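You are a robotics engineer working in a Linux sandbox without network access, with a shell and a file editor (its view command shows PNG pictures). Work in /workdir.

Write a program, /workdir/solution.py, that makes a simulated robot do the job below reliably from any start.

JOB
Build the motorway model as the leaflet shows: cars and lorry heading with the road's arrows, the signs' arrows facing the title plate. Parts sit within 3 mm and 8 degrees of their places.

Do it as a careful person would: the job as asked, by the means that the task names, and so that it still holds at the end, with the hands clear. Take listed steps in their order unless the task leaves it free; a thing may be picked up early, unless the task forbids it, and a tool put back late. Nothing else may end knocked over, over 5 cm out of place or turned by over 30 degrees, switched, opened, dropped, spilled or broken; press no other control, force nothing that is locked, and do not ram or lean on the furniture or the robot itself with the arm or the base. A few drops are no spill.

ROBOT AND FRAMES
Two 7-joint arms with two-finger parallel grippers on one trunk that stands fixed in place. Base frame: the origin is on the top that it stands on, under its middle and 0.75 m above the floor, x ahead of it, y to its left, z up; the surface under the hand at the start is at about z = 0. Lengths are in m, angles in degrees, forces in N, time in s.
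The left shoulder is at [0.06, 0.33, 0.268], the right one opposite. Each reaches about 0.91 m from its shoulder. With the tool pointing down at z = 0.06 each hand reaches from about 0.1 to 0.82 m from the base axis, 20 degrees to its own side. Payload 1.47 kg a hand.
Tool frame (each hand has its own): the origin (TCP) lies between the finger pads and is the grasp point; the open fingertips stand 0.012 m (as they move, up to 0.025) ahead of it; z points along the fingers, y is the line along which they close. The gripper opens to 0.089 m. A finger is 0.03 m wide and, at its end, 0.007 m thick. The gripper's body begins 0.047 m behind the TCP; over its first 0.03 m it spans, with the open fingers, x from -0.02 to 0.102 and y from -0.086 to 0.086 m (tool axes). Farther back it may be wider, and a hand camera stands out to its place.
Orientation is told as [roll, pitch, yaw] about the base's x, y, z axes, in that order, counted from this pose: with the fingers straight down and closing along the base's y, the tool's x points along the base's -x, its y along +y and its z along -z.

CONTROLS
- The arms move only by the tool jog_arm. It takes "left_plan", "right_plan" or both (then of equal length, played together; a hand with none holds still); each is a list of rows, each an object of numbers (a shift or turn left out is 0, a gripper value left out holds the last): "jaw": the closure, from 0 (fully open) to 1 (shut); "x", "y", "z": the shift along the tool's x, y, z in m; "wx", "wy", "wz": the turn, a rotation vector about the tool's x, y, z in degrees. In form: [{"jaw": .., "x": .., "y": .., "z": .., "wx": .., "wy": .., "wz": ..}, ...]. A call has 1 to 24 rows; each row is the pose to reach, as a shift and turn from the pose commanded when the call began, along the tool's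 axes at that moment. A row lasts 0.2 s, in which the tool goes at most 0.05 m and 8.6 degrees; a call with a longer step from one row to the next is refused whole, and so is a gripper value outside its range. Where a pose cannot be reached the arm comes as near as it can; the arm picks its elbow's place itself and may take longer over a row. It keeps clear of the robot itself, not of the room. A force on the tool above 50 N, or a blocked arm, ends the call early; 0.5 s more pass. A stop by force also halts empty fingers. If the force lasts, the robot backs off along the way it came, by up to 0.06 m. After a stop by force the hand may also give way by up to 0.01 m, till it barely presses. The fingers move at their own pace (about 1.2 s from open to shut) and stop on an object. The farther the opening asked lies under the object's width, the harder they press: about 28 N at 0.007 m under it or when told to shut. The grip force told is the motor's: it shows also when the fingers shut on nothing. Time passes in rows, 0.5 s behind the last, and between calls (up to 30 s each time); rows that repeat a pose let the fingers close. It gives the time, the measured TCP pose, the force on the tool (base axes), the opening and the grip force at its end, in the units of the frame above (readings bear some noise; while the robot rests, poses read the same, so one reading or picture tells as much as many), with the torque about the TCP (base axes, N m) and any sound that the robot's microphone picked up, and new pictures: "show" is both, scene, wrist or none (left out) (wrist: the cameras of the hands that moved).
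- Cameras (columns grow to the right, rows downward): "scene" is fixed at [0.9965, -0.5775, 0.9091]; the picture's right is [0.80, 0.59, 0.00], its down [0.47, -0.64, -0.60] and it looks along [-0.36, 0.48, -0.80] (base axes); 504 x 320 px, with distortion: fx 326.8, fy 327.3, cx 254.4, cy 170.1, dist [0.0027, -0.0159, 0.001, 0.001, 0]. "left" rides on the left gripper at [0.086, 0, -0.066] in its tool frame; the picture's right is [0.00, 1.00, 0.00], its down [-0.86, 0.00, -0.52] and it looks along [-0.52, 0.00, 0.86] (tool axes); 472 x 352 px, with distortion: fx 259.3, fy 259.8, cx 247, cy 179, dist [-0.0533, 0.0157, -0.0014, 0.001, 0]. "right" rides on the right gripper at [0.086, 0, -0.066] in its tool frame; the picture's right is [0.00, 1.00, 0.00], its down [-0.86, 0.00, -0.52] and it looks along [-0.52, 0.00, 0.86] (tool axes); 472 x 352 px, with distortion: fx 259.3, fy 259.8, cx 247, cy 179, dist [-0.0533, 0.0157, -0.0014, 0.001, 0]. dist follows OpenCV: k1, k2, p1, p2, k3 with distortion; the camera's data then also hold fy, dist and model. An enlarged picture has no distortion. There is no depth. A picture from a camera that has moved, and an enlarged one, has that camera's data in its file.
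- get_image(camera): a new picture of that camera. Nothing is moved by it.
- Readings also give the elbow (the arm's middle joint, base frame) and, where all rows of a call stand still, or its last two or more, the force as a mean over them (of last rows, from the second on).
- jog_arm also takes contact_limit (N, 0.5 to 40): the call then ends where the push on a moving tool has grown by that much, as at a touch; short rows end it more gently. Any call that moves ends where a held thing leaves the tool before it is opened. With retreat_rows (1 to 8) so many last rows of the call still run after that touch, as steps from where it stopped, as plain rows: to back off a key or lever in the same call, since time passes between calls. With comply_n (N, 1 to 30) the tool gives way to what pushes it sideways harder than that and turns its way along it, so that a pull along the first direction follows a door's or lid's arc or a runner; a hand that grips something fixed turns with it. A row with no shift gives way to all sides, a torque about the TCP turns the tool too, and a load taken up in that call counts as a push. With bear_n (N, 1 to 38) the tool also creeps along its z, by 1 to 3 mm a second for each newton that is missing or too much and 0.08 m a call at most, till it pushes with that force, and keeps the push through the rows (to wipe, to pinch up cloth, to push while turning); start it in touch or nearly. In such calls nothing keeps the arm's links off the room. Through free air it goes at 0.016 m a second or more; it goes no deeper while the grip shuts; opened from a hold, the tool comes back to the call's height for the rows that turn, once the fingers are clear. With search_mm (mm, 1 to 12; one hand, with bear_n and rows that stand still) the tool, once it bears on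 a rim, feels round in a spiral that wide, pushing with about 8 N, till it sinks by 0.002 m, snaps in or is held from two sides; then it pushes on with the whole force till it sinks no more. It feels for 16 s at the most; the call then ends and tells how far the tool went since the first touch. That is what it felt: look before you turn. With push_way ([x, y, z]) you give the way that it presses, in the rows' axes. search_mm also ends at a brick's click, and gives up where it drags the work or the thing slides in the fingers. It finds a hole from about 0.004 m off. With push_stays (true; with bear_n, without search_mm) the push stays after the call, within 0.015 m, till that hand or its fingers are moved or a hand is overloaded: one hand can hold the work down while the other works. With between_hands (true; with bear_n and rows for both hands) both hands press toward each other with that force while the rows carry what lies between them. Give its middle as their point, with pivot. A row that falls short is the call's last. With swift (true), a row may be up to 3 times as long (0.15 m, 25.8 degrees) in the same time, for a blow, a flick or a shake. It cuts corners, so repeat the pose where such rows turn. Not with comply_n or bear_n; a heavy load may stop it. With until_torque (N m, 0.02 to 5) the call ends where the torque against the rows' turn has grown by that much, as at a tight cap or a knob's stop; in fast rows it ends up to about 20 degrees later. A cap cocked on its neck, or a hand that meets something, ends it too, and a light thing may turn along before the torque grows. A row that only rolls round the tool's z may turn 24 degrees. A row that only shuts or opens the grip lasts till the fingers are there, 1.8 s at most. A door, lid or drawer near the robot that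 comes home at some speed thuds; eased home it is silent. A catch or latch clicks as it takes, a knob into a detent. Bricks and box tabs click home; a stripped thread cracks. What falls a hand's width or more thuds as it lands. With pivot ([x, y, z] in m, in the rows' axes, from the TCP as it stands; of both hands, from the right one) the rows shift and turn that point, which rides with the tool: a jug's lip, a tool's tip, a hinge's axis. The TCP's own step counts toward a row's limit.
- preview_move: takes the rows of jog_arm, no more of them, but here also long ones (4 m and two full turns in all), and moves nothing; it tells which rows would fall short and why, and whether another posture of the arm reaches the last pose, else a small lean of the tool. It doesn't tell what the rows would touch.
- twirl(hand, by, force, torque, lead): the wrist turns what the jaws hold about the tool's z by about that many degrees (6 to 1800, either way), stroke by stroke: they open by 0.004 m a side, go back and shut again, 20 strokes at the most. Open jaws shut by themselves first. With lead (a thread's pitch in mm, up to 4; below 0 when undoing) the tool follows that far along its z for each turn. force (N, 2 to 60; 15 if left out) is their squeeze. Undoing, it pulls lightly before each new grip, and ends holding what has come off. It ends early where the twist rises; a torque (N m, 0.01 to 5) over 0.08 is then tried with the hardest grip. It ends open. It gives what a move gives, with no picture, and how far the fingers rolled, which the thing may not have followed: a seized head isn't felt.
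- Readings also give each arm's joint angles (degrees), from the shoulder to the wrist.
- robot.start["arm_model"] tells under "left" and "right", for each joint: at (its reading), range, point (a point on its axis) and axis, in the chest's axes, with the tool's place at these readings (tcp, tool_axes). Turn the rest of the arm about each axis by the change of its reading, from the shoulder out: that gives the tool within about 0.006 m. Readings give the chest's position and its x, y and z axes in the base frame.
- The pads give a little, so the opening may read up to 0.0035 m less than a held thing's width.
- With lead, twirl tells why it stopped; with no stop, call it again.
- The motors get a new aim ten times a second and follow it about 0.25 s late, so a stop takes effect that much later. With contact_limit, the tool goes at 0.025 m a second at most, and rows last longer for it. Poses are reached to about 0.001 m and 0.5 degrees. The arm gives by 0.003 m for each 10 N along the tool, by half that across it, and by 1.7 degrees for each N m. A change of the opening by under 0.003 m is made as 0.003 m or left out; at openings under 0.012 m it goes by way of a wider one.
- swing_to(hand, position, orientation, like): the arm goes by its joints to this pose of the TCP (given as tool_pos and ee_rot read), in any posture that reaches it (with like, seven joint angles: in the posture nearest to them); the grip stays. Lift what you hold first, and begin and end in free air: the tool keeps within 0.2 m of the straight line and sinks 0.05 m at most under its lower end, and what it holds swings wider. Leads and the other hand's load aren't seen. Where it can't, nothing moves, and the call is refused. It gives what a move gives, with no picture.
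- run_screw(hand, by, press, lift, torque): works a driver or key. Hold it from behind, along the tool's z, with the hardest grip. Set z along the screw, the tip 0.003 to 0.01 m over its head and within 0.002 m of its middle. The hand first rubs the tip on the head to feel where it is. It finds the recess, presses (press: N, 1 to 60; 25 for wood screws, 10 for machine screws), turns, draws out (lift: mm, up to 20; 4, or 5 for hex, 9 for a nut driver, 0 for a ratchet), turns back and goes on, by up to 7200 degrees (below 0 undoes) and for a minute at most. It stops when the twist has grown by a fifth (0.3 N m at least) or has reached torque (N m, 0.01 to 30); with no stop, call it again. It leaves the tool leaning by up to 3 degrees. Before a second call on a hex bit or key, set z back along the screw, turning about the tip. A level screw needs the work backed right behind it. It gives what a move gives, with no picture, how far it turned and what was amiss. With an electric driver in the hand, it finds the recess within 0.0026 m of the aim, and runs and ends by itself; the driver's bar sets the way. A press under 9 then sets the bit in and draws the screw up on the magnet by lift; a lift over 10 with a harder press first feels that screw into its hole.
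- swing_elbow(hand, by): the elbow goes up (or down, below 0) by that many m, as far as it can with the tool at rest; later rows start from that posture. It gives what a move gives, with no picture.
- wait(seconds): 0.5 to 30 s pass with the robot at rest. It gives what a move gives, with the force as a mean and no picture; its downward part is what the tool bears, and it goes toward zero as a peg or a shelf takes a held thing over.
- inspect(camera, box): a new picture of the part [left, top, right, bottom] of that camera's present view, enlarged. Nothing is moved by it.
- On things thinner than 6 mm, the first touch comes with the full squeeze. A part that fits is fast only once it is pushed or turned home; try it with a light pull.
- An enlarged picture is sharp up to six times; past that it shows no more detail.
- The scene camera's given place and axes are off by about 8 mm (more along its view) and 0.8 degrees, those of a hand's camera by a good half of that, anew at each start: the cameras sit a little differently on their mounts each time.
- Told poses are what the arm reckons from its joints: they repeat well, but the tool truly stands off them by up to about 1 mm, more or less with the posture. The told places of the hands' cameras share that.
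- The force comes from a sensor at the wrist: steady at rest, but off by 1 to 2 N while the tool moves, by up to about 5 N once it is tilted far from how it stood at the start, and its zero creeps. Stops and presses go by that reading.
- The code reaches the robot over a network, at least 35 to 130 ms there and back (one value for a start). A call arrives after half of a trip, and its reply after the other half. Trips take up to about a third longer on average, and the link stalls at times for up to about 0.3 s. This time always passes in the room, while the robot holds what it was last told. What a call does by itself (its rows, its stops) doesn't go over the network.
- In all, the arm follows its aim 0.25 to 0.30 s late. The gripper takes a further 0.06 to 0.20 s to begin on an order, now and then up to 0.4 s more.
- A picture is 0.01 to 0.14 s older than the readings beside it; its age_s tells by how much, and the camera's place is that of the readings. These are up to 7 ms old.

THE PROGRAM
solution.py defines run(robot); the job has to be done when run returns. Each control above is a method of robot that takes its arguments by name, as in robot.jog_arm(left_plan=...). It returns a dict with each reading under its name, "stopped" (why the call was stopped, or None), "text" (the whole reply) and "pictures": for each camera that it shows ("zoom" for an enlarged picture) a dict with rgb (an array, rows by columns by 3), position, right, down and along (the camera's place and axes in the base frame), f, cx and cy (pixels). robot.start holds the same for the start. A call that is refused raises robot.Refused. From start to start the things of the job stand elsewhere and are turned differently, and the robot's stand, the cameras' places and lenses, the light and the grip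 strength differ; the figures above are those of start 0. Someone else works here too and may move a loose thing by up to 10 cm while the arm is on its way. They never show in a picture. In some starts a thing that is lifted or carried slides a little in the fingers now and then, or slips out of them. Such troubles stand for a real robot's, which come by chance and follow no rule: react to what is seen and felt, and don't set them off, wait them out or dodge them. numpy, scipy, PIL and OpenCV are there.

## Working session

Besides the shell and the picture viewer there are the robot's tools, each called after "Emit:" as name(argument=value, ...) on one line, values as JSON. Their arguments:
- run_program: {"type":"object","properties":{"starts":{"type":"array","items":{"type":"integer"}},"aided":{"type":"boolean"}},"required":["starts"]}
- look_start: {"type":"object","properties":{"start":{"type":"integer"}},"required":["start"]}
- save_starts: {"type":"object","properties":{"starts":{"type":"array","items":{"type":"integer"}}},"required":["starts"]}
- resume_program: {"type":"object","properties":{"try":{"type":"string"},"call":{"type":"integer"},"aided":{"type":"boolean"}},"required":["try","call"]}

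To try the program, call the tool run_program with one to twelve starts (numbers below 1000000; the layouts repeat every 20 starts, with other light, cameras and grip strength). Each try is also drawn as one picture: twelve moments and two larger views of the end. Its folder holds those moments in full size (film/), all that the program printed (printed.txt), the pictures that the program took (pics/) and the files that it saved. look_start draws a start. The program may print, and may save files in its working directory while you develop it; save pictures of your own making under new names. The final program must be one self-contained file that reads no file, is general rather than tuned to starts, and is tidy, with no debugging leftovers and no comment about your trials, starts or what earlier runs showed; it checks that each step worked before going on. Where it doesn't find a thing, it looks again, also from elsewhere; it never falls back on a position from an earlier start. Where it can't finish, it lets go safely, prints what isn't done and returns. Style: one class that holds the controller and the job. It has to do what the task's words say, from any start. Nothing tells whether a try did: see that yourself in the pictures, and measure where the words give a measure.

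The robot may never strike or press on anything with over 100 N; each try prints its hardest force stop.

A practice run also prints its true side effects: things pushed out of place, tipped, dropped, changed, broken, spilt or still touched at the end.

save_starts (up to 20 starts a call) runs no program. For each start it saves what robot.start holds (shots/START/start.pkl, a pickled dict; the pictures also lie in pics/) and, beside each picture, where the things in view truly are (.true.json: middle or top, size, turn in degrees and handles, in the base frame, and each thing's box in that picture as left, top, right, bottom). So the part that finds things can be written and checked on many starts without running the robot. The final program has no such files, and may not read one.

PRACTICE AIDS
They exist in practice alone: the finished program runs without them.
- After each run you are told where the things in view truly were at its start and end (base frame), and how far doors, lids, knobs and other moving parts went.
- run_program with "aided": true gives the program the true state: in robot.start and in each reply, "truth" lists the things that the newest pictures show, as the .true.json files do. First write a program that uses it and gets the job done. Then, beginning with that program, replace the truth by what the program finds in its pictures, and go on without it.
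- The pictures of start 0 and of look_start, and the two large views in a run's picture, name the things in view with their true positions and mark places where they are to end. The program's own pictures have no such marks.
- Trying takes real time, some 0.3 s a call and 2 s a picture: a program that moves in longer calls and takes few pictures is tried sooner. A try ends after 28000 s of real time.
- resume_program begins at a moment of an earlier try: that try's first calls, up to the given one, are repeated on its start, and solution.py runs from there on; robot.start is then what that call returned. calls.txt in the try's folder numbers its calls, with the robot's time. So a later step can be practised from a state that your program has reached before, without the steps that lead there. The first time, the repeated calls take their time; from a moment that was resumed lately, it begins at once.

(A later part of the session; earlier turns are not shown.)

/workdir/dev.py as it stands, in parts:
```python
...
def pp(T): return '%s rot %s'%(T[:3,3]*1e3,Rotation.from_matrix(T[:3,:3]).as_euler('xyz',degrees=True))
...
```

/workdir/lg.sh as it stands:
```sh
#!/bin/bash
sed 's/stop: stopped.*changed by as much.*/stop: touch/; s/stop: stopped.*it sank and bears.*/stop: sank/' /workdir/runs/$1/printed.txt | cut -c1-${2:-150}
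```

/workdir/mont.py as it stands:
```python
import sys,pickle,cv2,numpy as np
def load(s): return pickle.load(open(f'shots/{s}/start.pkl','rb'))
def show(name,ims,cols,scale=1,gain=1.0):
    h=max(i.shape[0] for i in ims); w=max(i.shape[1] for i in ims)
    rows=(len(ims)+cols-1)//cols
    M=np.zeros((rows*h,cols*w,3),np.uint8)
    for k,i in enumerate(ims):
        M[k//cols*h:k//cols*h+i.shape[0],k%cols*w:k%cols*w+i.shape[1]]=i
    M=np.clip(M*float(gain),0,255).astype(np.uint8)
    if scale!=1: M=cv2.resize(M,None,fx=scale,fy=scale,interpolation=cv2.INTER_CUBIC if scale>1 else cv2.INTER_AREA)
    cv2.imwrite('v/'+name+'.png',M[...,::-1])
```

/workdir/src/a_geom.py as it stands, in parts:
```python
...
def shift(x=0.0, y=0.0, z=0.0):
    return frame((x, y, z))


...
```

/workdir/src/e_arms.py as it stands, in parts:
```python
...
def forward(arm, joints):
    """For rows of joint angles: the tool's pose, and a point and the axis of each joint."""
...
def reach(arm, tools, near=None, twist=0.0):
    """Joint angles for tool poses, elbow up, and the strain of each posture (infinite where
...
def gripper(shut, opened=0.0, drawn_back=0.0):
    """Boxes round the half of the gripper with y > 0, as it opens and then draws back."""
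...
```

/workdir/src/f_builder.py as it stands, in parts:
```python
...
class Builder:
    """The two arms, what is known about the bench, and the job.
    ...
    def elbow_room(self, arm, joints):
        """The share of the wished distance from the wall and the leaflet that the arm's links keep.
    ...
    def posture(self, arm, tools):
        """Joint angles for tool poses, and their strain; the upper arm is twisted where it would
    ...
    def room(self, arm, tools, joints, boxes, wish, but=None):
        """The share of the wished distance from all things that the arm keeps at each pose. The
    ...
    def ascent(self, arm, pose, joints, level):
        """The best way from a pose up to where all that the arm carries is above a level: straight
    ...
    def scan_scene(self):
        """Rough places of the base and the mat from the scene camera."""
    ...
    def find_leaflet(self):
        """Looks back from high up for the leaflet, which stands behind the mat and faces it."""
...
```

```bash
cd /workdir && cat fake.py; ls runs/012_start36 runs/012_start36/dev; ps aux | grep fake | head
```

```text
from dev import *
import dev
from truth import things
from mont import load
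import copy
COL={k:np.array(v[0],float) for k,v in PAINTS.items()}; COL['mat']=np.array([105.,88,68]); COL['table']=np.array([165.,175,188]); COL['white']=np.array([175.,185,190])
_build=dev.build
def keep(solids,marks=(),*a,**k):
    r=_build(solids,marks,*a,**k); r.solids=list(solids); r.marks=list(marks); return r
dev.build=keep
DIRS=unit(np.array([d for d in product((-1,0,1),repeat=3) if any(d)],float))
def faces(shape):
    if not hasattr(shape,'faces'):
        shape.faces=[]
        for b in shape.solids:
            P=b.corners if b.rounding==0 else (b.corners[:,None]+b.rounding*DIRS).reshape(-1,3)
            h=ConvexHull(P); shape.faces.append((P[h.simplices],h.equations[:,:3],b.colour))
    return shape.faces
def render(items,cam,f,c,size,rng):
    S=2; im=np.zeros((size[1]*S,size[0]*S,3),np.uint8)+110; back=inverse(cam); L=unit(np.array([.3,.4,1]))
    def poly(P,col):
        if (P[:,2]<.01).all(): return
        if (P[:,2]<.01).any():
            Q=[]
            for a,b in zip(P,np.roll(P,-1,0)):
                if a[2]>=.01: Q.append(a)
                if (a[2]>=.01)!=(b[2]>=.01): Q.append(a+(b-a)*(.01-a[2])/(b[2]-a[2]))
            P=np.array(Q)
        u=(P[:,:2]/P[:,2:]*f+c+.5)*S-.5
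        if (u.max(0)<0).any() or (u.min(0)>np.array(size)*S).any(): return
        cen=u.mean(0); u=u-.35*np.sign(u-cen)*(np.abs(u-cen)>.5)
        cv2.fillPoly(im,[np.round(np.clip(u,-1e5,1e5)*16).astype(np.int32)],[float(x) for x in col],cv2.LINE_8,4)
    todo=[]
    for shape,pose,layer in items:
        T=back@pose; d0=np.linalg.norm(middle_of(shape,T))
        for k,(tri,n,col) in enumerate(faces(shape)):
            lay=layer if layer>=9 or k==0 else 9
            todo.append((lay,-np.linalg.norm(carry(T,tri.reshape(-1,3).mean(0)[None])) if lay==9 and layer<9 else -d0,carry(pose,tri.reshape(-1,3))[:,2].mean(),len(todo),shape,T,pose,k))
    for lay,_,_,_,shape,T,pose,k in sorted(todo,key=lambda t:t[:4]):
        tri,n,col=shape.faces[k]; P=carry(T,tri.reshape(-1,3)).reshape(-1,3,3); nn=n@T[:3,:3].T
        sh=.72+.38*(n@pose[:3,:3].T@L)
        for j in np.flatnonzero((nn*P[:,0]).sum(1)<0): poly(P[j],COL[col]*sh[j])
        for m in shape.marks:
            if not inside(shape.planes[k],m.corners.mean(0)[None],.6*MM)[0]: continue
            C=m.corners
            if len(C)==2: a=np.cross(unit(C[1]-C[0]),m.normal)*.9*MM; C=np.array([C[0]+a,C[1]+a,C[1]-a,C[0]-a])
            Q=carry(T,C)
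            if (T[:3,:3]@m.normal)@Q[0]<0: poly(Q,COL[m.colour]*(.72+.38*(pose[:3,:3]@m.normal@L))*(1.3 if m.colour=='grey' else 1))
    im=cv2.resize(im,size,interpolation=cv2.INTER_AREA).astype(np.float32)
    return np.clip(cv2.GaussianBlur(im,(0,0),.5)+rng.normal(0,1.5,im.shape),0,255).astype(np.uint8)
class Refused(Exception): pass
class Fake:
    Refused=Refused
    def __init__(s,k,trouble=0,seed=0):
        s.rng=rng=np.random.default_rng(k+100*seed); s.trouble=trouble; st=load(k); s.K=dev.kit(); s.t=0; s.npic=0; s.ncall=0; s.events=[]
        T=things(k); B=[t for t in T if t['name']=='base'][0]
        sy=-.3 if k in(4,8,14,15,17,18) else {6:-.05,7:.05,13:-.05,19:-.05}.get(k,0); sx=-.05*(k==19)
        s.base=shift(*B['centre'][:2],.022)@turn('z',B['yaw']); s.mat=shift(.522+sx,sy,.006)
        s.sh=dict(base=dev.model_base(dev.base_pegs()),mat=dev.work_mat(),leaf=dev.leaflet(),table=keep([block('table',900,2400,(-30,0))],(),50,100),pegs=keep(dev.base_pegs()))
        s.leaf=shift(0,0,.002)@pickle.load(open('/workdir/leaves.pkl','rb'))[k]; s.table=shift(.27+sx,0,0)
        s.rack=np.array([[(.05+sx,-.75+sy,0),(.275+sx,-.45+sy,.16)],[(.05+sx,-.75+sy,0),(.25+sx,-.55+sy,.28)],[(.48+sx,-.74+sy,0),(.62+sx,-.6+sy,.04)]])
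        s.parts=[]
        for t in T:
            if t['name'] not in s.K: continue
            kd=s.K[t['name']]; c=np.array(t['centre'])
            R=turn('z',t['yaw'])@(kd.rests[1] if t['tilt']>60 else np.eye(4))
            if 1<t['tilt']<60:
                d=c[:2]-s.mat[:2,3]; ax=np.argmax(np.abs(d)-[.16,.44]); R=turn('yx'[ax],t['tilt']*np.sign(d[ax])*(1,-1)[ax])@R
            P=frame(c-middle_of(kd.shape,R))@R
            if not 1<t['tilt']<60: P[2,3]+=s.floor(c[None])[0]-carry(P,kd.shape.corners)[:,2].min()
            s.parts.append(Record(name=t['name'],kind=kd,shape=kd.shape,pose=P,home=None))
        for n in ['beam','blue sign','green sign','orange sign']+['lamp']*(2-sum(p.name=='lamp' for p in s.parts)):
            kd=s.K[n]
            while True:
                c=np.array([rng.uniform(.39,.47 if n=='beam' else .66)+sx,rng.uniform(-.42,-.17)+sy,.006]); P=frame(c)@turn('z',rng.uniform(0,360))
                if s.free(kd.shape,P,.025): break
            s.parts.append(Record(name=n,kind=kd,shape=kd.shape,pose=P,home=None))
        for n,kd in s.K.items():
            if 'sign' in n: kd.shape.marks.append(patch('white','-y',-1.5,oblong(0,27,4,18)))
            elif kd.mark or 'car' in n: kd.shape.marks.append(patch('dark','-z',0,oblong(0,0,6.7,16.7)))
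        s.places=[Record(name=n,pose=shift(x*MM,y*MM,z*MM)@turn('z',a)) for step in STEPS for n,x,y,z,a in step]
        s.arms={h:arm_model(st,h) for h in HANDS}
        for a in s.arms.values():
            a.q=a.zero.copy(); a.pose=a.tool.copy(); a.w=.089; a.lens=nudged(np.eye(4),np.r_[rng.normal(0,.003,3),rng.normal(0,.005,3)]); a.load=None
        s.st=st; s.start=dict(st,**s.reply(None)); s.start['pictures']=dict(st['pictures'],scene=s.pic('scene'))
    def free(s,shape,P,gap,but=None):
        c=carry(P,shape.cloud)
        return all(box_gap(carry(inverse(q),c),b).min()>gap for q,b in [(p.pose,p.shape.box) for p in s.parts if p is not but]+[(s.base,s.sh['base'].box),(s.leaf,LEAFLET_BULK),(np.eye(4),s.rack)])
    def floor(s,P):
        h=np.zeros(len(P))
        for T,half,z in((s.mat,(.16,.44),.006),(s.base,(.13,.13),.022)): h[(np.abs(carry(inverse(T),P)[:,:2])<half).all(1)]=z
        return h
    def reply(s,stopped):
        r=dict(stopped=stopped,t=s.t,text='',pictures={}); s.ncall+=1
        for h,a in s.arms.items():
            r.update({h+'_tool_pos':a.pose[:3,3].round(4).tolist(),h+'_ee_rot':Rotation.from_matrix((a.pose@DOWN)[:3,:3]).as_euler('xyz',degrees=True).round(1).tolist(),h+'_joint angles':np.degrees(a.q).round(1).tolist(),h+'_grip_width':a.w,h+'_ft_force':[0,0,0],h+'_moment':[0,0,0],h+'_gripper_force':0})
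        return r
    def pic(s,h,box=None):
        p=s.st['pictures'][h]; size=p['rgb'].shape[1::-1]; f=p['f']; c=np.array([p['cx'],p['cy']]); s.npic+=1
        if box: z=size[0]/(box[2]-box[0]); f*=z; c=(c-box[:2])*z
        told=camera_pose(p) if h=='scene' else s.arms[h].pose@s.arms[h].mount
        cam=told@(s.arms[h].lens if h!='scene' else nudged(np.eye(4),np.array([.005,-.005,.008,.008,-.008,.004])))
        it=[(s.sh['table'],s.table,0),(s.sh['mat'],s.mat,1),(s.sh['base'],s.base,2),(s.sh['leaf'],s.leaf,3)]+[(q.shape,q.pose,11 if h!='scene' and q is s.arms[h].load else 9) for q in s.parts]
        if h!='scene':
            w=s.arms[h].w/MM; tip=fingertip(w*MM)/MM
            it.append((keep([block('dark',30,sorted((k*w/2,k*(w/2+8))),(tip-50,tip)) for k in(1,-1)],(),30,50),s.arms[h].pose,10))
        return dict(rgb=render(it,cam,f,c,size,s.rng),f=f,cx=c[0],cy=c[1],position=told[:3,3],right=told[:3,0],down=told[:3,1],along=told[:3,2])
    def get_image(s,camera): return dict(pictures={camera:s.pic(camera)})
    def inspect(s,camera,box): return dict(pictures={'zoom':s.pic(camera,box)})
    def wait(s,seconds): s.t+=seconds; return s.reply(None)
    def note(s,txt):
        if txt not in s.events[-3:]: s.events.append(txt); print('   !!',txt)
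    def seat_of(s,p):
        for pl in s.places:
            if pl.name!=p.name: continue
            for G in s.base@pl.pose@p.kind.turns:
                o=offset(G,p.pose)
                if np.linalg.norm(o[:2])<.012 and o[2]<.02 and np.linalg.norm(o[3:])<.3:
                    e=np.linalg.norm((carry(p.pose,p.shape.box[0]*[.9,.9,0])-carry(G,p.shape.box[0]*[.9,.9,0]))[:,:2],axis=1).max() if p.name=='beam' else np.linalg.norm(o[:2])
                    return G,o[2],e,pl
        return None
    def step(s,a,q,pose,guard):
        a.q,a.pose=q,pose
        if a.load: a.load.pose=pose@a.held
        if np.abs(q[2])>1.7: s.flips=getattr(s,'flips',0)+1
        B=gripper(a.w); back=inverse(pose); pts=carry(pose,lattice(B))
        for p in s.parts:
            if p is not a.load and np.linalg.norm(p.pose[:3,3]-pose[:3,3])<.35:
                if gripper_gap(carry(back@p.pose,p.shape.cloud),B).min()==0: s.note('gripper hits '+p.name)
                if a.load and not s.seat_of(a.load) and overlap(a.load.shape,a.load.pose,p.shape,p.pose)>0: s.note('load hits '+p.name)
        if (pts[:,2]<s.floor(pts)).any(): s.note('gripper hits floor')
        if box_gap(carry(inverse(s.leaf),pts),LEAFLET_BULK).min()==0 : s.note('hits leaflet')
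        if box_gap(carry(inverse(s.leaf),links(a,q[None])[0]),s.sh['leaf'].box).min()<.048: g=box_gap(carry(inverse(s.leaf),links(a,q[None])[0]),s.sh['leaf'].box); s.note(a.name+' link hits leaflet ball %d gap %.0f'%(g.argmin(),g.min()*200//1*5))
        if box_gap(pts,s.rack).min()==0: s.note('hits rack/cloth %s'%pts[box_gap(pts,s.rack).argmin()].round(2))
        if a.load and guard:
            st=s.seat_of(a.load); c=carry(a.load.pose,a.load.shape.corners)
            if st: return st[1]<(0 if st[2]<.0006 else .005 if st[2]<.0016 else a.load.kind.peg_height)
            return (c[:,2]<s.floor(c)).any()
    def settle(s,p,rest=None):
        if rest is None:
            R=[r@t for r in p.kind.rests for t in p.kind.turns]+([r@t for r in p.kind.rests for t in p.kind.alike] if p.kind.mark else [])
            rest=max(R,key=lambda r:r[2,:3]@p.pose[2,:3]); up=Rotation.align_vectors([UP],[p.pose[:3,:3]@rest[2,:3]])[0].as_matrix(); rest=frame(axes=up@p.pose[:3,:3])
        m=middle_of(p.shape,p.pose); p.pose=shift(m[0],m[1],s.floor(m[None])[0])@resting(p.shape,rest)
    def disturb(s,a):
        r=s.rng
        if s.trouble and a.load and r.random()<.05*s.trouble:
            d=shift(r.normal(0,.003),0,abs(r.normal(0,.003)))@turn('y',r.normal(0,6)); a.held=d@a.held; a.load.pose=a.pose@a.held; print('   ~~ slide',pp(d))
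        if s.trouble and a.load and r.random()<.03*s.trouble:
            p=a.load; a.load=None; a.w=0; P=p.pose
            while True:
                p.pose=shift(*r.normal(0,.06,2))@P; s.settle(p,turn('z',r.uniform(0,360))@p.kind.rests[r.integers(len(p.kind.rests))])
                if s.free(p.shape,p.pose,.005,p) and p.pose[0,3]<.7: break
            print('   ~~ dropped',p.name,pp(p.pose)); return 'the held thing left the tool'
        L=[p for p in s.parts if p.home is None and all(p is not b.load for b in s.arms.values())]
        if s.trouble and L and not a.load and r.random()<.04*s.trouble:
            p=min(L,key=lambda p:np.linalg.norm(p.pose[:2,3]-a.pose[:2,3])); P=p.pose
            for _ in range(50):
                p.pose=shift(*r.uniform(-.07,.07,2))@P; s.settle(p)
                if s.free(p.shape,p.pose,.015,p) and p.pose[0,3]<.7: print('   ~~ moved',p.name,pp(p.pose)); break
            else: p.pose=P
    def swing_to(s,hand,position,orientation,like):
        a=s.arms[hand]; T=frame(position,Rotation.from_euler('xyz',orientation,degrees=True).as_matrix())@DOWN
        q,c=reach(a,T[None],np.radians(like)); 
        if not np.isfinite(c[0]): raise Refused('no')
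        n=int(np.abs(q[0]-a.q).max()/.08)+2; s.t+=.8+np.degrees(np.abs(q[0]-a.q).max())/50; Q=np.linspace(a.q,q[0],n)
        for qq,P in zip(Q,forward(a,Q)[0]): s.step(a,qq,P,False)
        a.pose=T; return s.reply(s.disturb(a))
    def jog_arm(s,left_plan=None,right_plan=None,contact_limit=None,bear_n=None,search_mm=None,push_way=None,**kw):
        a=s.arms['left' if left_plan else 'right']; rows=left_plan or right_plan; assert 1<=len(rows)<=24; T0=a.pose; s.t+=.5+.2*len(rows); prev=T0
        if bear_n:
            st=s.seat_of(a.load) if a.load else None
            if st and st[2]<(.0016 if not search_mm else .005):
                if search_mm: print('   search needed, off by %.1f'%(st[2]*1e3)); s.t+=5
                print('   pressed, off by %.1f'%(st[2]*1e3))
                a.pose=shift(*(st[0][:3,3]-a.load.pose[:3,3]))@a.pose; a.load.pose=st[0]; a.held=inverse(a.pose)@st[0]; a.q=reach(a,a.pose[None],a.q)[0][0]
            else: print('   press missed',st and st[1:3])
            return s.reply(None)
        for r in rows:
            T=nudged(T0,np.array([r.get(k,0) for k in('x','y','z','wx','wy','wz')])*np.repeat([1,np.pi/180],3)); d,an=apart(prev,T); assert d<=.05 and an<=8.6,(d,an)
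            if contact_limit: s.t+=max(d/.025-.2,0)
            if d+an>1e-6:
                S=in_steps(prev,[T],.0005 if contact_limit and a.load else .01); Q,c=reach(a,S,a.q)
                if not np.isfinite(c).all(): s.note('jog falls short'); return s.reply(None)
                for q,P in zip(Q,S):
                    if s.step(a,q,P,contact_limit): return s.reply('touch')
                if a.load: a.load.home=None
            prev=T
            if 'jaw' in r:
                w=.089*(1-r['jaw']); s.t+=1
                if w>a.w and a.load:
                    st=s.seat_of(a.load)
                    if st and st[1]<.004 and st[2]<.0016: a.load.pose=st[0]; a.load.home=st[3]
                    else: s.settle(a.load)
                    a.load=None
                if w<a.w:
                    for p in s.parts:
                        c=carry(inverse(a.pose)@p.pose,p.shape.skin); c=c[(np.abs(c[:,0])<.015)&(np.abs(c[:,1])<a.w/2)&(c[:,2]<fingertip(a.w))&(c[:,2]>-.03)]
                        if len(c) and r['jaw']==1:
                            Ra=(inverse(a.pose)@p.pose)[:3,:3]; y=Ra[:,np.argmax(np.abs(Ra[1]))]; y=y*np.sign(y[1])
                            fix=frame(axes=Rotation.align_vectors([[0,1,0]],[y])[0].as_matrix()) if p.name!='tree' else np.eye(4); fix=frame(c.mean(0))@fix@frame(-c.mean(0)); c=carry(fix,c)
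                            a.held=shift(y=-(c[:,1].max()+c[:,1].min())/2)@fix@inverse(a.pose)@p.pose; w=np.ptp(c[:,1])-.001; a.load=p; p.pose=a.pose@a.held; break
                a.w=max(w,0)
        return s.reply(None)
if __name__=='__main__':
    tr=float(sys.argv[2]) if len(sys.argv)>2 else 0; seed=int(sys.argv[3]) if len(sys.argv)>3 else 0
    for k in map(int,sys.argv[1].split(',')):
        r=Fake(k,tr,seed); t=time.time(); exec(open('/workdir/tail.py').read().split('#--run')[0],dev.__dict__)
        b=dev.Logged(r); b.run()
        print('== layout',k,'home',sum(p.home is not None for p in r.parts),'robot t %.0f cpu %.0f pics %d calls %d'%(r.t,time.time()-t,r.npic,r.ncall),r.events,'flipped steps',getattr(r,'flips',0))
runs/012_start36:
calls.txt
dev
dev_calls.txt
film
film.png
pics
printed.txt
solution.py

runs/012_start36/dev:
start.pkl
agent     6031  0.0  0.0   4320  2680 ?        S    02:43   0:00 grep fake
```

```bash
cd /workdir && cut -c1-330 runs/012_start36/dev_calls.txt; cat > t1.py <<'E'
from dev import *
r=Record(start=pickle.load(open('runs/012_start36/dev/start.pkl','rb')),Refused=KeyError); b=Builder(r)
b.scan_scene(); print(pp(b.base.pose),pp(b.mat.pose))
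for a in b.arms: print(pp(a.pose),np.degrees(a.joints),b.elbow_room(a,a.joints[None]))
E
python3 t1.py; for k in $(seq 0 19); do python3 - <<E
from mont import load
s=load($k); print($k,s['left_joint angles'],s['right_joint angles'],s['right_tool_pos'])
E
done
```

```text
1 t2.8 r2+3.3 jog_arm left {'rows': 3, 'last': {'x': -0.0002, 'y': -0.0002, 'z': -0.0495, 'wx': 0.0458, 'wy': -0.0344, 'wz': 0.0344}} -> [0.3701, 0.1286, 0.3774] [0.0, 0.0, 0.0] F [0.1, 0.0, 0.1] M [0.0, 0.01, 0.0] w 0.0889 0.1 q [43.8, -20.4, -8.5, 112.5, -3.0, 87.7, -144.0]  
2 t6.5 r5+3.6 swing_to left {'hand': 'left', 'position': [0.253, 0.56, 0.428], 'orientation': [0.0, -0.0, 95.0], 'like': [88.344, 35.579, -155.0, 111.276, 14.522, 101.319, -153.002]} -> [0.2526, 0.5599, 0.4282] [-0.1, 0.0, 95.1] F [0.2, 0.0, 0.1] M [0.0, 0.04, 0.0] w 0.0889 0.1 q [86.0, 36.2, -153.9, 111.2, 15.5, 101.7, -154.1] 
[500.954   2.786  22.   ] rot [ 0.     0.    90.167] [522.627   4.599   6.   ] rot [0.    0.    0.124]
[370.  128.4 327.9] rot [180.   0. 180.] [  43.7  -21.5   -8.7  121.5   -3.3   79.8 -143.8] [1.889]
[ 492.9 -284.1  249.7] rot [180.   0. 180.] [  92.1  -34.9  -71.6  119.3  -34.1   75.9 -146.5] [1.29]
0 [44.4, -23.6, -10.0, 120.6, -4.0, 82.7, -144.2] [91.3, -38.2, -52.3, 119.2, -29.3, 86.9, -132.5] [0.4178, -0.199, 0.3204]
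1 [46.3, -9.1, -18.3, 122.3, -3.1, 66.4, -150.5] [58.7, -26.0, -21.4, 123.8, -9.5, 80.6, -139.1] [0.3642, -0.1434, 0.3269]
2 [49.2, -16.7, -11.3, 120.2, -3.3, 76.2, -140.9] [64.2, -30.6, -39.5, 132.7, -19.8, 72.8, -145.2] [0.4036, -0.2262, 0.262]
3 [64.0, -32.3, -26.1, 125.6, -13.7, 84.2, -137.1] [61.3, -29.5, -23.6, 122.4, -11.4, 85.1, -138.5] [0.3569, -0.1605, 0.3463]
4 [44.1, 3.4, 4.6, 101.0, -0.2, 75.7, -131.3] [-31.3, -17.1, 4.6, 118.9, 1.4, 78.1, 152.7] [0.4125, -0.5008, 0.3222]
5 [51.0, -33.3, -17.6, 127.4, -9.6, 84.7, -143.0] [53.6, -19.5, -16.0, 121.4, -5.4, 77.5, -140.4] [0.3749, -0.1119, 0.3151]
6 [39.6, -12.8, -1.4, 121.3, -0.3, 71.6, -141.6] [57.1, -42.5, -31.7, 125.2, -21.0, 92.6, -148.1] [0.3616, -0.2898, 0.3547]
7 [61.3, -26.8, -23.2, 119.5, -10.2, 85.6, -138.7] [61.5, -22.9, -22.8, 120.0, -8.8, 81.4, -138.3] [0.3706, -0.1261, 0.3345]
8 [31.4, 11.2, 10.9, 84.8, -2.1, 84.2, -137.7] [-36.5, -20.8, 6.2, 126.4, 2.3, 74.3, 148.6] [0.385, -0.5119, 0.2951]
9 [71.4, -29.2, -43.2, 127.9, -20.2, 75.1, -142.6] [65.1, -13.5, -35.5, 119.5, -8.2, 71.8, -147.1] [0.4391, -0.1454, 0.2814]
10 [50.2, -19.9, -13.3, 122.2, -4.7, 77.2, -141.4] [54.5, -26.1, -18.8, 127.2, -8.3, 77.9, -140.8] [0.3628, -0.1471, 0.3088]
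11 [62.5, -28.0, -24.1, 120.4, -11.0, 85.7, -138.1] [53.3, -20.1, -15.6, 116.5, -5.3, 82.9, -140.8] [0.3737, -0.1172, 0.348]
12 [50.2, -29.8, -16.4, 126.9, -8.2, 82.0, -143.0] [65.2, -11.7, -35.5, 120.2, -7.2, 69.6, -147.2] [0.4415, -0.1373, 0.2686]
13 [39.2, -14.7, -14.3, 123.8, -3.8, 70.4, -153.4] [81.4, -28.0, -48.8, 122.2, -21.2, 78.0, -139.3] [0.4241, -0.185, 0.2949]
14 [37.2, 11.0, 4.0, 83.5, -0.8, 85.5, -138.8] [-44.0, -15.4, 18.3, 115.0, 4.8, 79.7, 152.9] [0.4326, -0.4869, 0.3315]
15 [35.3, 19.5, 13.9, 79.7, -4.7, 81.3, -130.9] [-59.0, -14.7, -11.5, 126.5, -3.1, 68.0, 111.0] [0.1866, -0.7101, 0.2606]
16 [50.1, -29.5, -16.3, 126.7, -7.9, 81.6, -142.9] [65.8, -23.9, -39.9, 130.3, -16.2, 69.4, -145.7] [0.4179, -0.1987, 0.2535]
17 [41.8, 18.6, 5.2, 85.7, -1.7, 75.8, -132.9] [-40.5, -53.9, 15.1, 151.5, 12.4, 81.6, 146.7] [0.2771, -0.405, 0.2596]
18 [30.2, 8.8, 10.2, 96.5, -1.6, 74.8, -139.2] [-32.0, -20.3, 4.4, 131.1, 1.6, 69.1, 151.6] [0.3913, -0.4987, 0.2651]
19 [51.0, -7.6, -21.9, 121.0, -3.1, 66.1, -149.5] [73.2, -42.9, -41.3, 125.3, -26.7, 89.6, -139.4] [0.3849, -0.2571, 0.3297]
```

View /workdir/runs/012_start36/film.png

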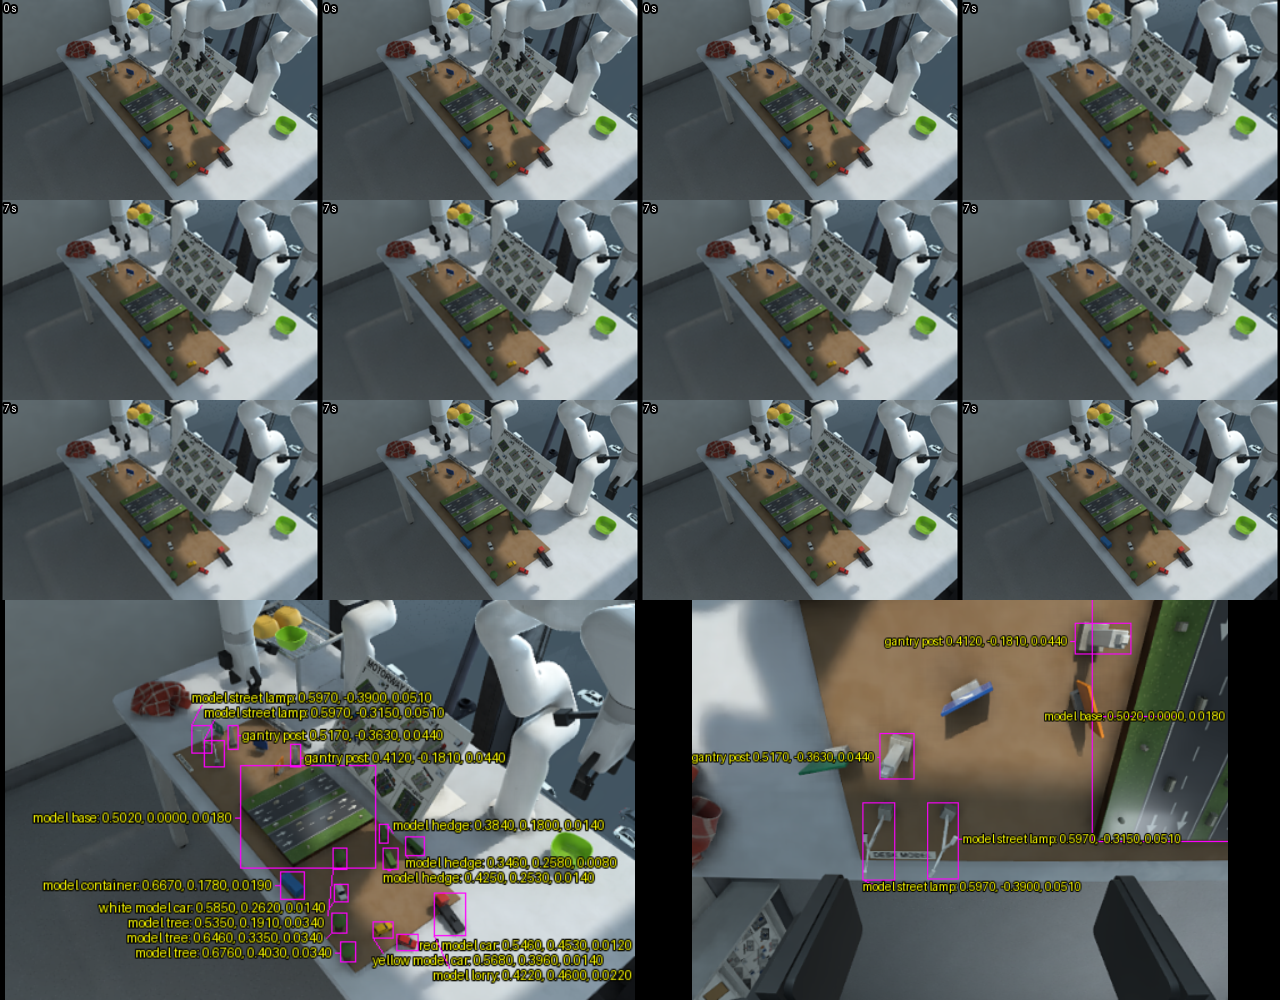

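```bash
cd /workdir && cat > t1.py <<'E'
from dev import *
r=Record(start=pickle.load(open('runs/012_start36/dev/start.pkl','rb')),Refused=KeyError); b=Builder(r)
b.scan_scene(); a=b.arms[1]
print(np.degrees(a.limits))
for level in (0.31,0.365):
    u=b.ascent(a,a.pose,a.joints,level); print(level,u.cost,np.degrees(getattr(u,'joints',0)))
for dz in (0.02,0.04,0.06,0.08,.1):
    q,c=reach(a,(shift(z=dz)@a.pose)[None],a.joints); print(dz,np.degrees(q),c,b.elbow_room(a,q))
def mv(arm,goal,onward):
    joints = reach(arm, goal[None], b.posture(arm, onward[None])[0])[0][0]; print('goal',pp(goal),np.degrees(joints))
    for level in (0.31,0.365):
        up,down=b.ascent(arm,arm.pose,arm.joints,level),b.ascent(arm,goal,joints,level); print(up.cost,down.cost)
        if np.isfinite(up.cost+down.cost):
            way = np.linspace(up.joints, down.joints, 30); tools=forward(arm,way)[0]; print(b.room(arm,tools,way,gripper(arm.opening),.03),b.elbow_room(arm,way))
    raise KeyError
b.move_to=mv; b.arms[0].parked=True
try: b.find_leaflet()
except KeyError: pass
E
python3 t1.py
```

```text
[[-175. -116. -175.   -3. -175.  -95. -175.]
 [ 175.  118.  175.  181.  175.  178.  175.]]
0.31 inf 0.0
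0.365 inf 0.0
0.02 [[  92.092  -32.34   -71.6    116.334  -31.317   77.363 -148.227]] [inf] [1.291]
0.04 [[ 102.48   -46.837  -71.6    111.247  -43.483   88.858 -138.514]] [inf] [0.252]
0.06 [[  95.948  -36.048  -71.6    110.959  -34.721   82.92  -145.626]] [inf] [0.905]
0.08 [[ 106.575  -46.739  -71.6    105.416  -43.456   92.316 -137.858]] [inf] [-0.158]
0.1 [[  95.324  -31.028  -71.6    105.3    -29.699   85.425 -149.892]] [inf] [0.968]
goal [344.377   3.951 430.772] rot [180.   2.  -0.] [48.691 -3.125  0.    86.632  1.514 97.818 48.896]
inf 1.3866695599588098e-32
inf 1.3866695599588098e-32
```

```bash
cd /workdir && ./lg.sh 012_start35 170 | grep -v "^ base sup\|^-- call\|^ lowered\|^ let go" | sed -n 1,400p | tail -130
```

```text
 sits hedge True home 0.70 (-0.1 0.0 -0.1 | -0.0 -0.0 0.1) other 0.72 (0.1 0.4 -0.9 | -0.4 -0.8 0.1)
t279 p47 plan hedge right cost 2.5 w16 tilt 9>0  0.5s
 recheck p47 0.63 (0.5 -0.5 -0.0 | -0.9 -2.5 0.0)
Setback: the hedge needs another grip
t293 p48 plan hedge right cost 1.9 w16 tilt 10>15  0.4s
 recheck p48 0.56 (-0.2 0.4 0.3 | 1.0 1.7 -0.1)
 find 1 views 1s: hedge 287,47,36/0
 recheck p49 0.00 (-11.1 82.9 6.9 | 6.7 6.9 -6.9)
Setback: the hedge does not lie as it did
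  ways 0.59/up1/m0.00 0.59/up0/m0.00 0.58/up0/m0.00 0.59/up-1/m-1.00 [49]
 recheck p50 0.62 (-0.4 -0.4 0.0 | -0.0 0.0 -0.1)
  ways 0.60/up1/m0.00 0.60/up0/m0.00 0.60/up0/m-1.00 0.60/up-1/m-1.00 [50, 49]
 recheck p51 0.63 (0.9 0.3 -0.0 | -0.0 0.0 0.1)
  ways 0.61/up1/m0.00 0.61/up0/m-1.00 0.61/up0/m-1.00 0.61/up-1/m-1.00 [51, 50, 49]
 ident hedge 2 looks (288.1 47.6 0.4 | 0.0 0.0 36.8)
t325 p52 plan hedge right cost 2.9 w16 tilt 0>0  0.5s
 recheck p52 0.61 (-0.1 0.2 -0.4 | 0.0 -0.0 -0.0)
 load w16.0 firm 0.43 slid 0.45 (0.1 -0.3 0.2 | 0.4 0.1 -0.0)
 sits hedge True home 0.47 (0.1 -0.1 -0.1 | 0.0 0.0 -0.4) other 0.47 (0.1 0.0 -0.3 | 0.4 -1.6 179.6)
t353 p55 plan hedge right cost 3.7 w16 tilt 14>15  0.3s
 recheck p55 0.61 (0.3 -0.3 -0.0 | 0.0 -0.0 -0.1)
 load w16.0 firm 0.47 slid 0.50 (-0.1 -0.2 -0.3 | 0.2 -0.0 -0.0)
  #230 jog_arm {'contact_limit': 5} z 53.0 F [-0.2, 0.3, 0.5] stop: touch
 sits hedge True home 0.47 (0.2 0.0 0.1 | -0.1 0.0 0.2) other 0.51 (1.1 -0.3 0.4 | -1.7 0.9 178.5)
  ways 0.58/up1/m0.00 0.40/up1/m0.00 0.46/up-1/m0.00 0.47/up-1/m0.00 [35, 32, 33, 25]
 ident white car 0 looks (637.7 134.5 6.6 | -0.3 0.7 -13.4)
t379 p58 plan white car right cost 2.7 w18 tilt 14>15  0.3s
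 recheck p58 0.68 (0.1 0.6 -0.4 | 0.3 -0.9 -0.5)
 load w17.9 firm 0.59 slid 0.59 (-0.3 0.3 0.2 | -0.5 -0.2 -0.2)
  #248 jog_arm {'contact_limit': 5} z 53.6 F [0.2, 0.3, 0.6] stop: touch
 sits white car True home 0.65 (0.2 0.1 0.1 | -0.1 0.0 -0.1) other 0.72 (0.2 0.4 2.3 | -1.2 0.6 0.1)
  ways 0.54/up1/m0.00 0.30/up1/m0.00 0.27/up-1/m0.00 0.29/up-1/m0.00 [42, 57, 56, 23]
 ident yellow car 0 looks (557.4 -133.2 6.6 | 0.0 -0.0 -87.1)
t406 p61 plan yellow car right cost 1.0 w18 tilt 0>0  0.3s
 recheck p61 0.69 (-0.7 -0.5 -0.6 | -0.0 0.0 0.0)
 load w17.9 firm 0.52 slid 0.54 (-0.2 -0.2 0.2 | -0.0 -0.1 -0.0)
  #266 jog_arm {'contact_limit': 5} z 55.7 F [0.3, 0.3, 0.1] stop: touch
  #267 jog_arm {'bear_n': 9.0} z 49.6 F [-3.6, 0.6, 7.2] stop: None
 sits yellow car True home 0.68 (0.2 0.2 -0.0 | 0.0 0.0 -0.1) other 0.68 (0.2 0.6 0.5 | 0.6 0.5 -0.1)
  ways 0.56/up1/m0.00 0.26/up1/m0.00 0.30/up-1/m0.00 0.30/up-1/m0.00 [51, 40, 41, 34]
 ident red car 0 looks (464.5 132.6 6.6 | -0.3 -0.6 -126.5)
t434 p64 plan red car right cost 1.8 w18 tilt 0>0  0.3s
 recheck p64 0.69 (-0.5 0.5 -0.6 | 0.5 0.6 -0.3)
 load w17.9 firm 0.59 slid 0.64 (0.2 -0.0 -0.3 | 0.3 0.0 -0.0)
 sits red car True home 0.68 (0.1 -0.0 -0.1 | 0.0 0.0 0.2) other 0.68 (0.1 -0.9 1.2 | -0.5 -0.6 0.1)
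 ident lorry 0 looks (357.0 81.1 6.7 | 0.1 -0.2 -43.9)
t463 p67 plan lorry left cost 1.9 w24 tilt 0>0  0.4s
 recheck p67 0.71 (0.0 0.1 -0.5 | -0.1 0.4 0.2)
 load w24.0 firm 0.56 slid 0.55 (-0.2 0.6 0.4 | 0.2 -0.1 0.1)
  #306 jog_arm {'contact_limit': 5} z 56.8 F [-1.5, 0.5, 0.2] stop: touch
  #307 jog_arm {'bear_n': 9.0} z 50.5 F [-3.4, 3.7, 9.3] stop: None
 sits lorry True home 0.64 (0.0 0.4 0.1 | 0.0 -0.0 0.1) other 0.64 (0.2 0.1 0.6 | -0.2 -0.7 -0.0)
  ways 0.70/up1/m0.00 0.67/up0/m0.00 0.62/up0/m0.00 0.70/up-1/m-1.00 [30]
 recheck p70 0.82 (1.6 -1.1 -0.4 | -0.2 -0.3 0.3)
  ways 0.82/up1/m0.00 0.49/up0/m-1.00 0.49/up0/m0.00 0.81/up-1/m-1.00 [70]
 ident container 1 looks (689.9 -190.5 4.5 | 5.8 8.5 33.5)
t506 p71 plan container right cost 2.0 w23 tilt 10>0  0.3s
 recheck p71 0.65 (-1.7 1.3 0.1 | -0.3 0.0 -0.4)
 load w22.7 firm 0.47 slid 0.53 (0.1 0.2 0.0 | 0.4 0.2 -0.1)
  #331 jog_arm {'contact_limit': 5} z 66.2 F [-0.2, 0.2, 0.6] stop: touch
 sits container True home 0.68 (-0.2 -0.1 0.2 | 0.0 -0.1 0.4) other 0.71 (-0.2 -0.4 0.7 | 0.2 -0.3 -179.6)
 ident tree 0 looks (681.1 78.3 5.4 | -0.8 -0.3 -2.8)
 ident tree 0 looks (587.7 52.9 6.1 | -0.1 -0.0 -3.5)
 ident tree 0 looks (546.8 -54.8 6.0 | 0.0 0.1 -0.1)
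t535 p74 plan tree right cost 0.2 w34 tilt 0>0  0.9s
 find 1 views 0s: tree 546,-54,-2/0
 recheck p74 0.36 (-0.6 0.2 -0.0 | -0.1 -0.0 -2.7)
 load w32.8 firm 0.35 slid 0.36 (-0.1 0.1 -0.3 | -0.9 1.7 0.0)
  #349 jog_arm {'contact_limit': 5} z 77.0 F [0.3, 0.3, 0.2] stop: touch
 sits tree True home 0.36 (-0.1 0.0 -0.0 | -0.1 0.1 0.2) other 0.37 (-0.2 0.0 1.1 | -1.0 1.5 -0.6)
t562 p77 plan tree right cost 0.2 w34 tilt 0>0  0.4s
 find 1 views 0s: tree -
 recheck p77 0.35 -
Setback: the tree is not to be seen where it was
 find 2 views 1s: tree 586,52,3/0
 ident tree 0 looks (586.8 52.4 6.0 | 0.1 -0.0 9.0)
t578 p80 plan tree right cost 1.3 w34 tilt 0>0  0.4s
 find 1 views 0s: tree -
 recheck p80 0.23 (0.5 0.7 -0.0 | -0.1 0.0 -2.3)
 load w32.8 firm 0.37 slid 0.38 (-0.2 0.0 -0.1 | -0.7 1.0 0.0)
 sits tree False home 0.35 (-0.1 0.1 -0.1 | -0.2 0.1 0.1) other 0.36 (0.4 0.3 2.0 | -1.5 1.8 1.3)
 sits tree False home 0.34 (0.3 -0.1 0.1 | -0.1 -0.0 -0.1) other 0.40 (0.1 -0.0 1.1 | 4.0 -4.4 -179.8)
The tree does not sit in its place.
 find 1 views 1s: tree -
 recheck p83 0.34 -
Setback: the tree is not to be seen where it was
 find 3 views 2s: tree -
 find 17 views 3s: tree -
 find 25 views 4s: tree -
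 find 26 views 3s: tree -
t856 p155 plan tree right cost 0.7 w34 tilt 14>15  0.2s
 find 1 views 0s: tree 681,79,-1/0
 recheck p155 0.39 (0.9 1.4 0.6 | 0.8 -0.0 1.0)
 load w32.3 firm 0.20 slid 0.21 (-0.2 0.4 0.0 | -0.0 -0.0 0.0)
Setback: the right arm did not get there: it fell short
t879 p157 plan tree right cost 4.3 w34 tilt -1>14 STAGE (482.3 -100.4 6.0 | 0.0 0.0 0.0) 0.0s
  #620 swing_to {} z 164.3 F [0.3, 0.4, 0.0] stop: stopped (right hand): the held thing left the tool; the commanded pose is now the measured one
 load w0.0 firm 0.01 slid 0.01 (0.0 0.0 0.0 | 0.0 0.0 0.0)
Setback: the tree has slipped out of the fingers
 find 24 views 4s: tree 537,152,-64/95, tree -
 ident tree 0 looks (532.3 125.0 19.8 | -152.7 83.3 -73.5)
t968 p182 plan tree left cost 16.7 w34 tilt 9>26 STAGE (426.1 -46.6 15.4 | 0.0 78.0 -150.0) 0.9s
 recheck p182 0.63 (1.8 1.0 0.9 | 1.9 -2.1 1.7)
 load w32.8 firm 0.56 slid 0.59 (-0.4 0.6 0.3 | 0.4 -0.4 -0.0)
 recheck p184 0.58 (-1.9 3.3 0.2 | -2.9 1.0 0.8)
t998 p185 plan tree right cost 11.6 w34 tilt 42>45  0.3s
 find 1 views 1s: tree 405,-62,-146/77
 recheck p185 0.38 (-0.1 -1.5 -1.6 | -0.6 -1.1 0.2)
Setback: the tree needs another grip
t1017 p186 plan tree right cost 12.1 w34 tilt 41>45  0.3s
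Setback: the right arm did not get there: no free way
t1017 p186 plan tree right cost 16.1 w34 tilt 41>45  0.6s
Setback: the right arm did not get there: no free way
t1017 p186 plan tree right cost 20.1 w34 tilt 41>45  1.6s
Setback: the right arm did not get there: no free way
t1017 p186 plan tree right cost 22.9 w34 tilt 32>59  1.9s
Setback: the right arm did not get there: no free way
t1017 p186 plan tree left cost 23.1 w34 tilt 41>45 STAGE (422.3 59.6 6.0 | 0.0 0.0 -150.0) 2.0s
Setback: the right arm did not get there: no free way
t1017 p186 plan tree left cost 23.1 w34 tilt 41>45 STAGE (422.3 59.6 6.0 | 0.0 0.0 -150.0) 1.9s
Setback: the right arm did not get there: no free way
t1017 p186 plan tree left cost 23.1 w34 tilt 41>45 STAGE (422.3 59.6 6.0 | 0.0 0.0 -150.0) 1.9s
Setback: the right arm did not get there: no free way
t1017 p186 plan tree left cost 23.1 w34 tilt 41>45 STAGE (422.3 59.6 6.0 | 0.0 0.0 -150.0) 2.0s
Setback: the right arm did not get there: no free way
Giving up: dev limit
Setback: the right arm did not get there: no free way
Setback: the right arm did not get there: no free way
Not in place: tree, tree, post, post, beam, blue sign, green sign, orange sign, lamp, lamp
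END t 1017 real 2474 pictures 186 setbacks 17
```

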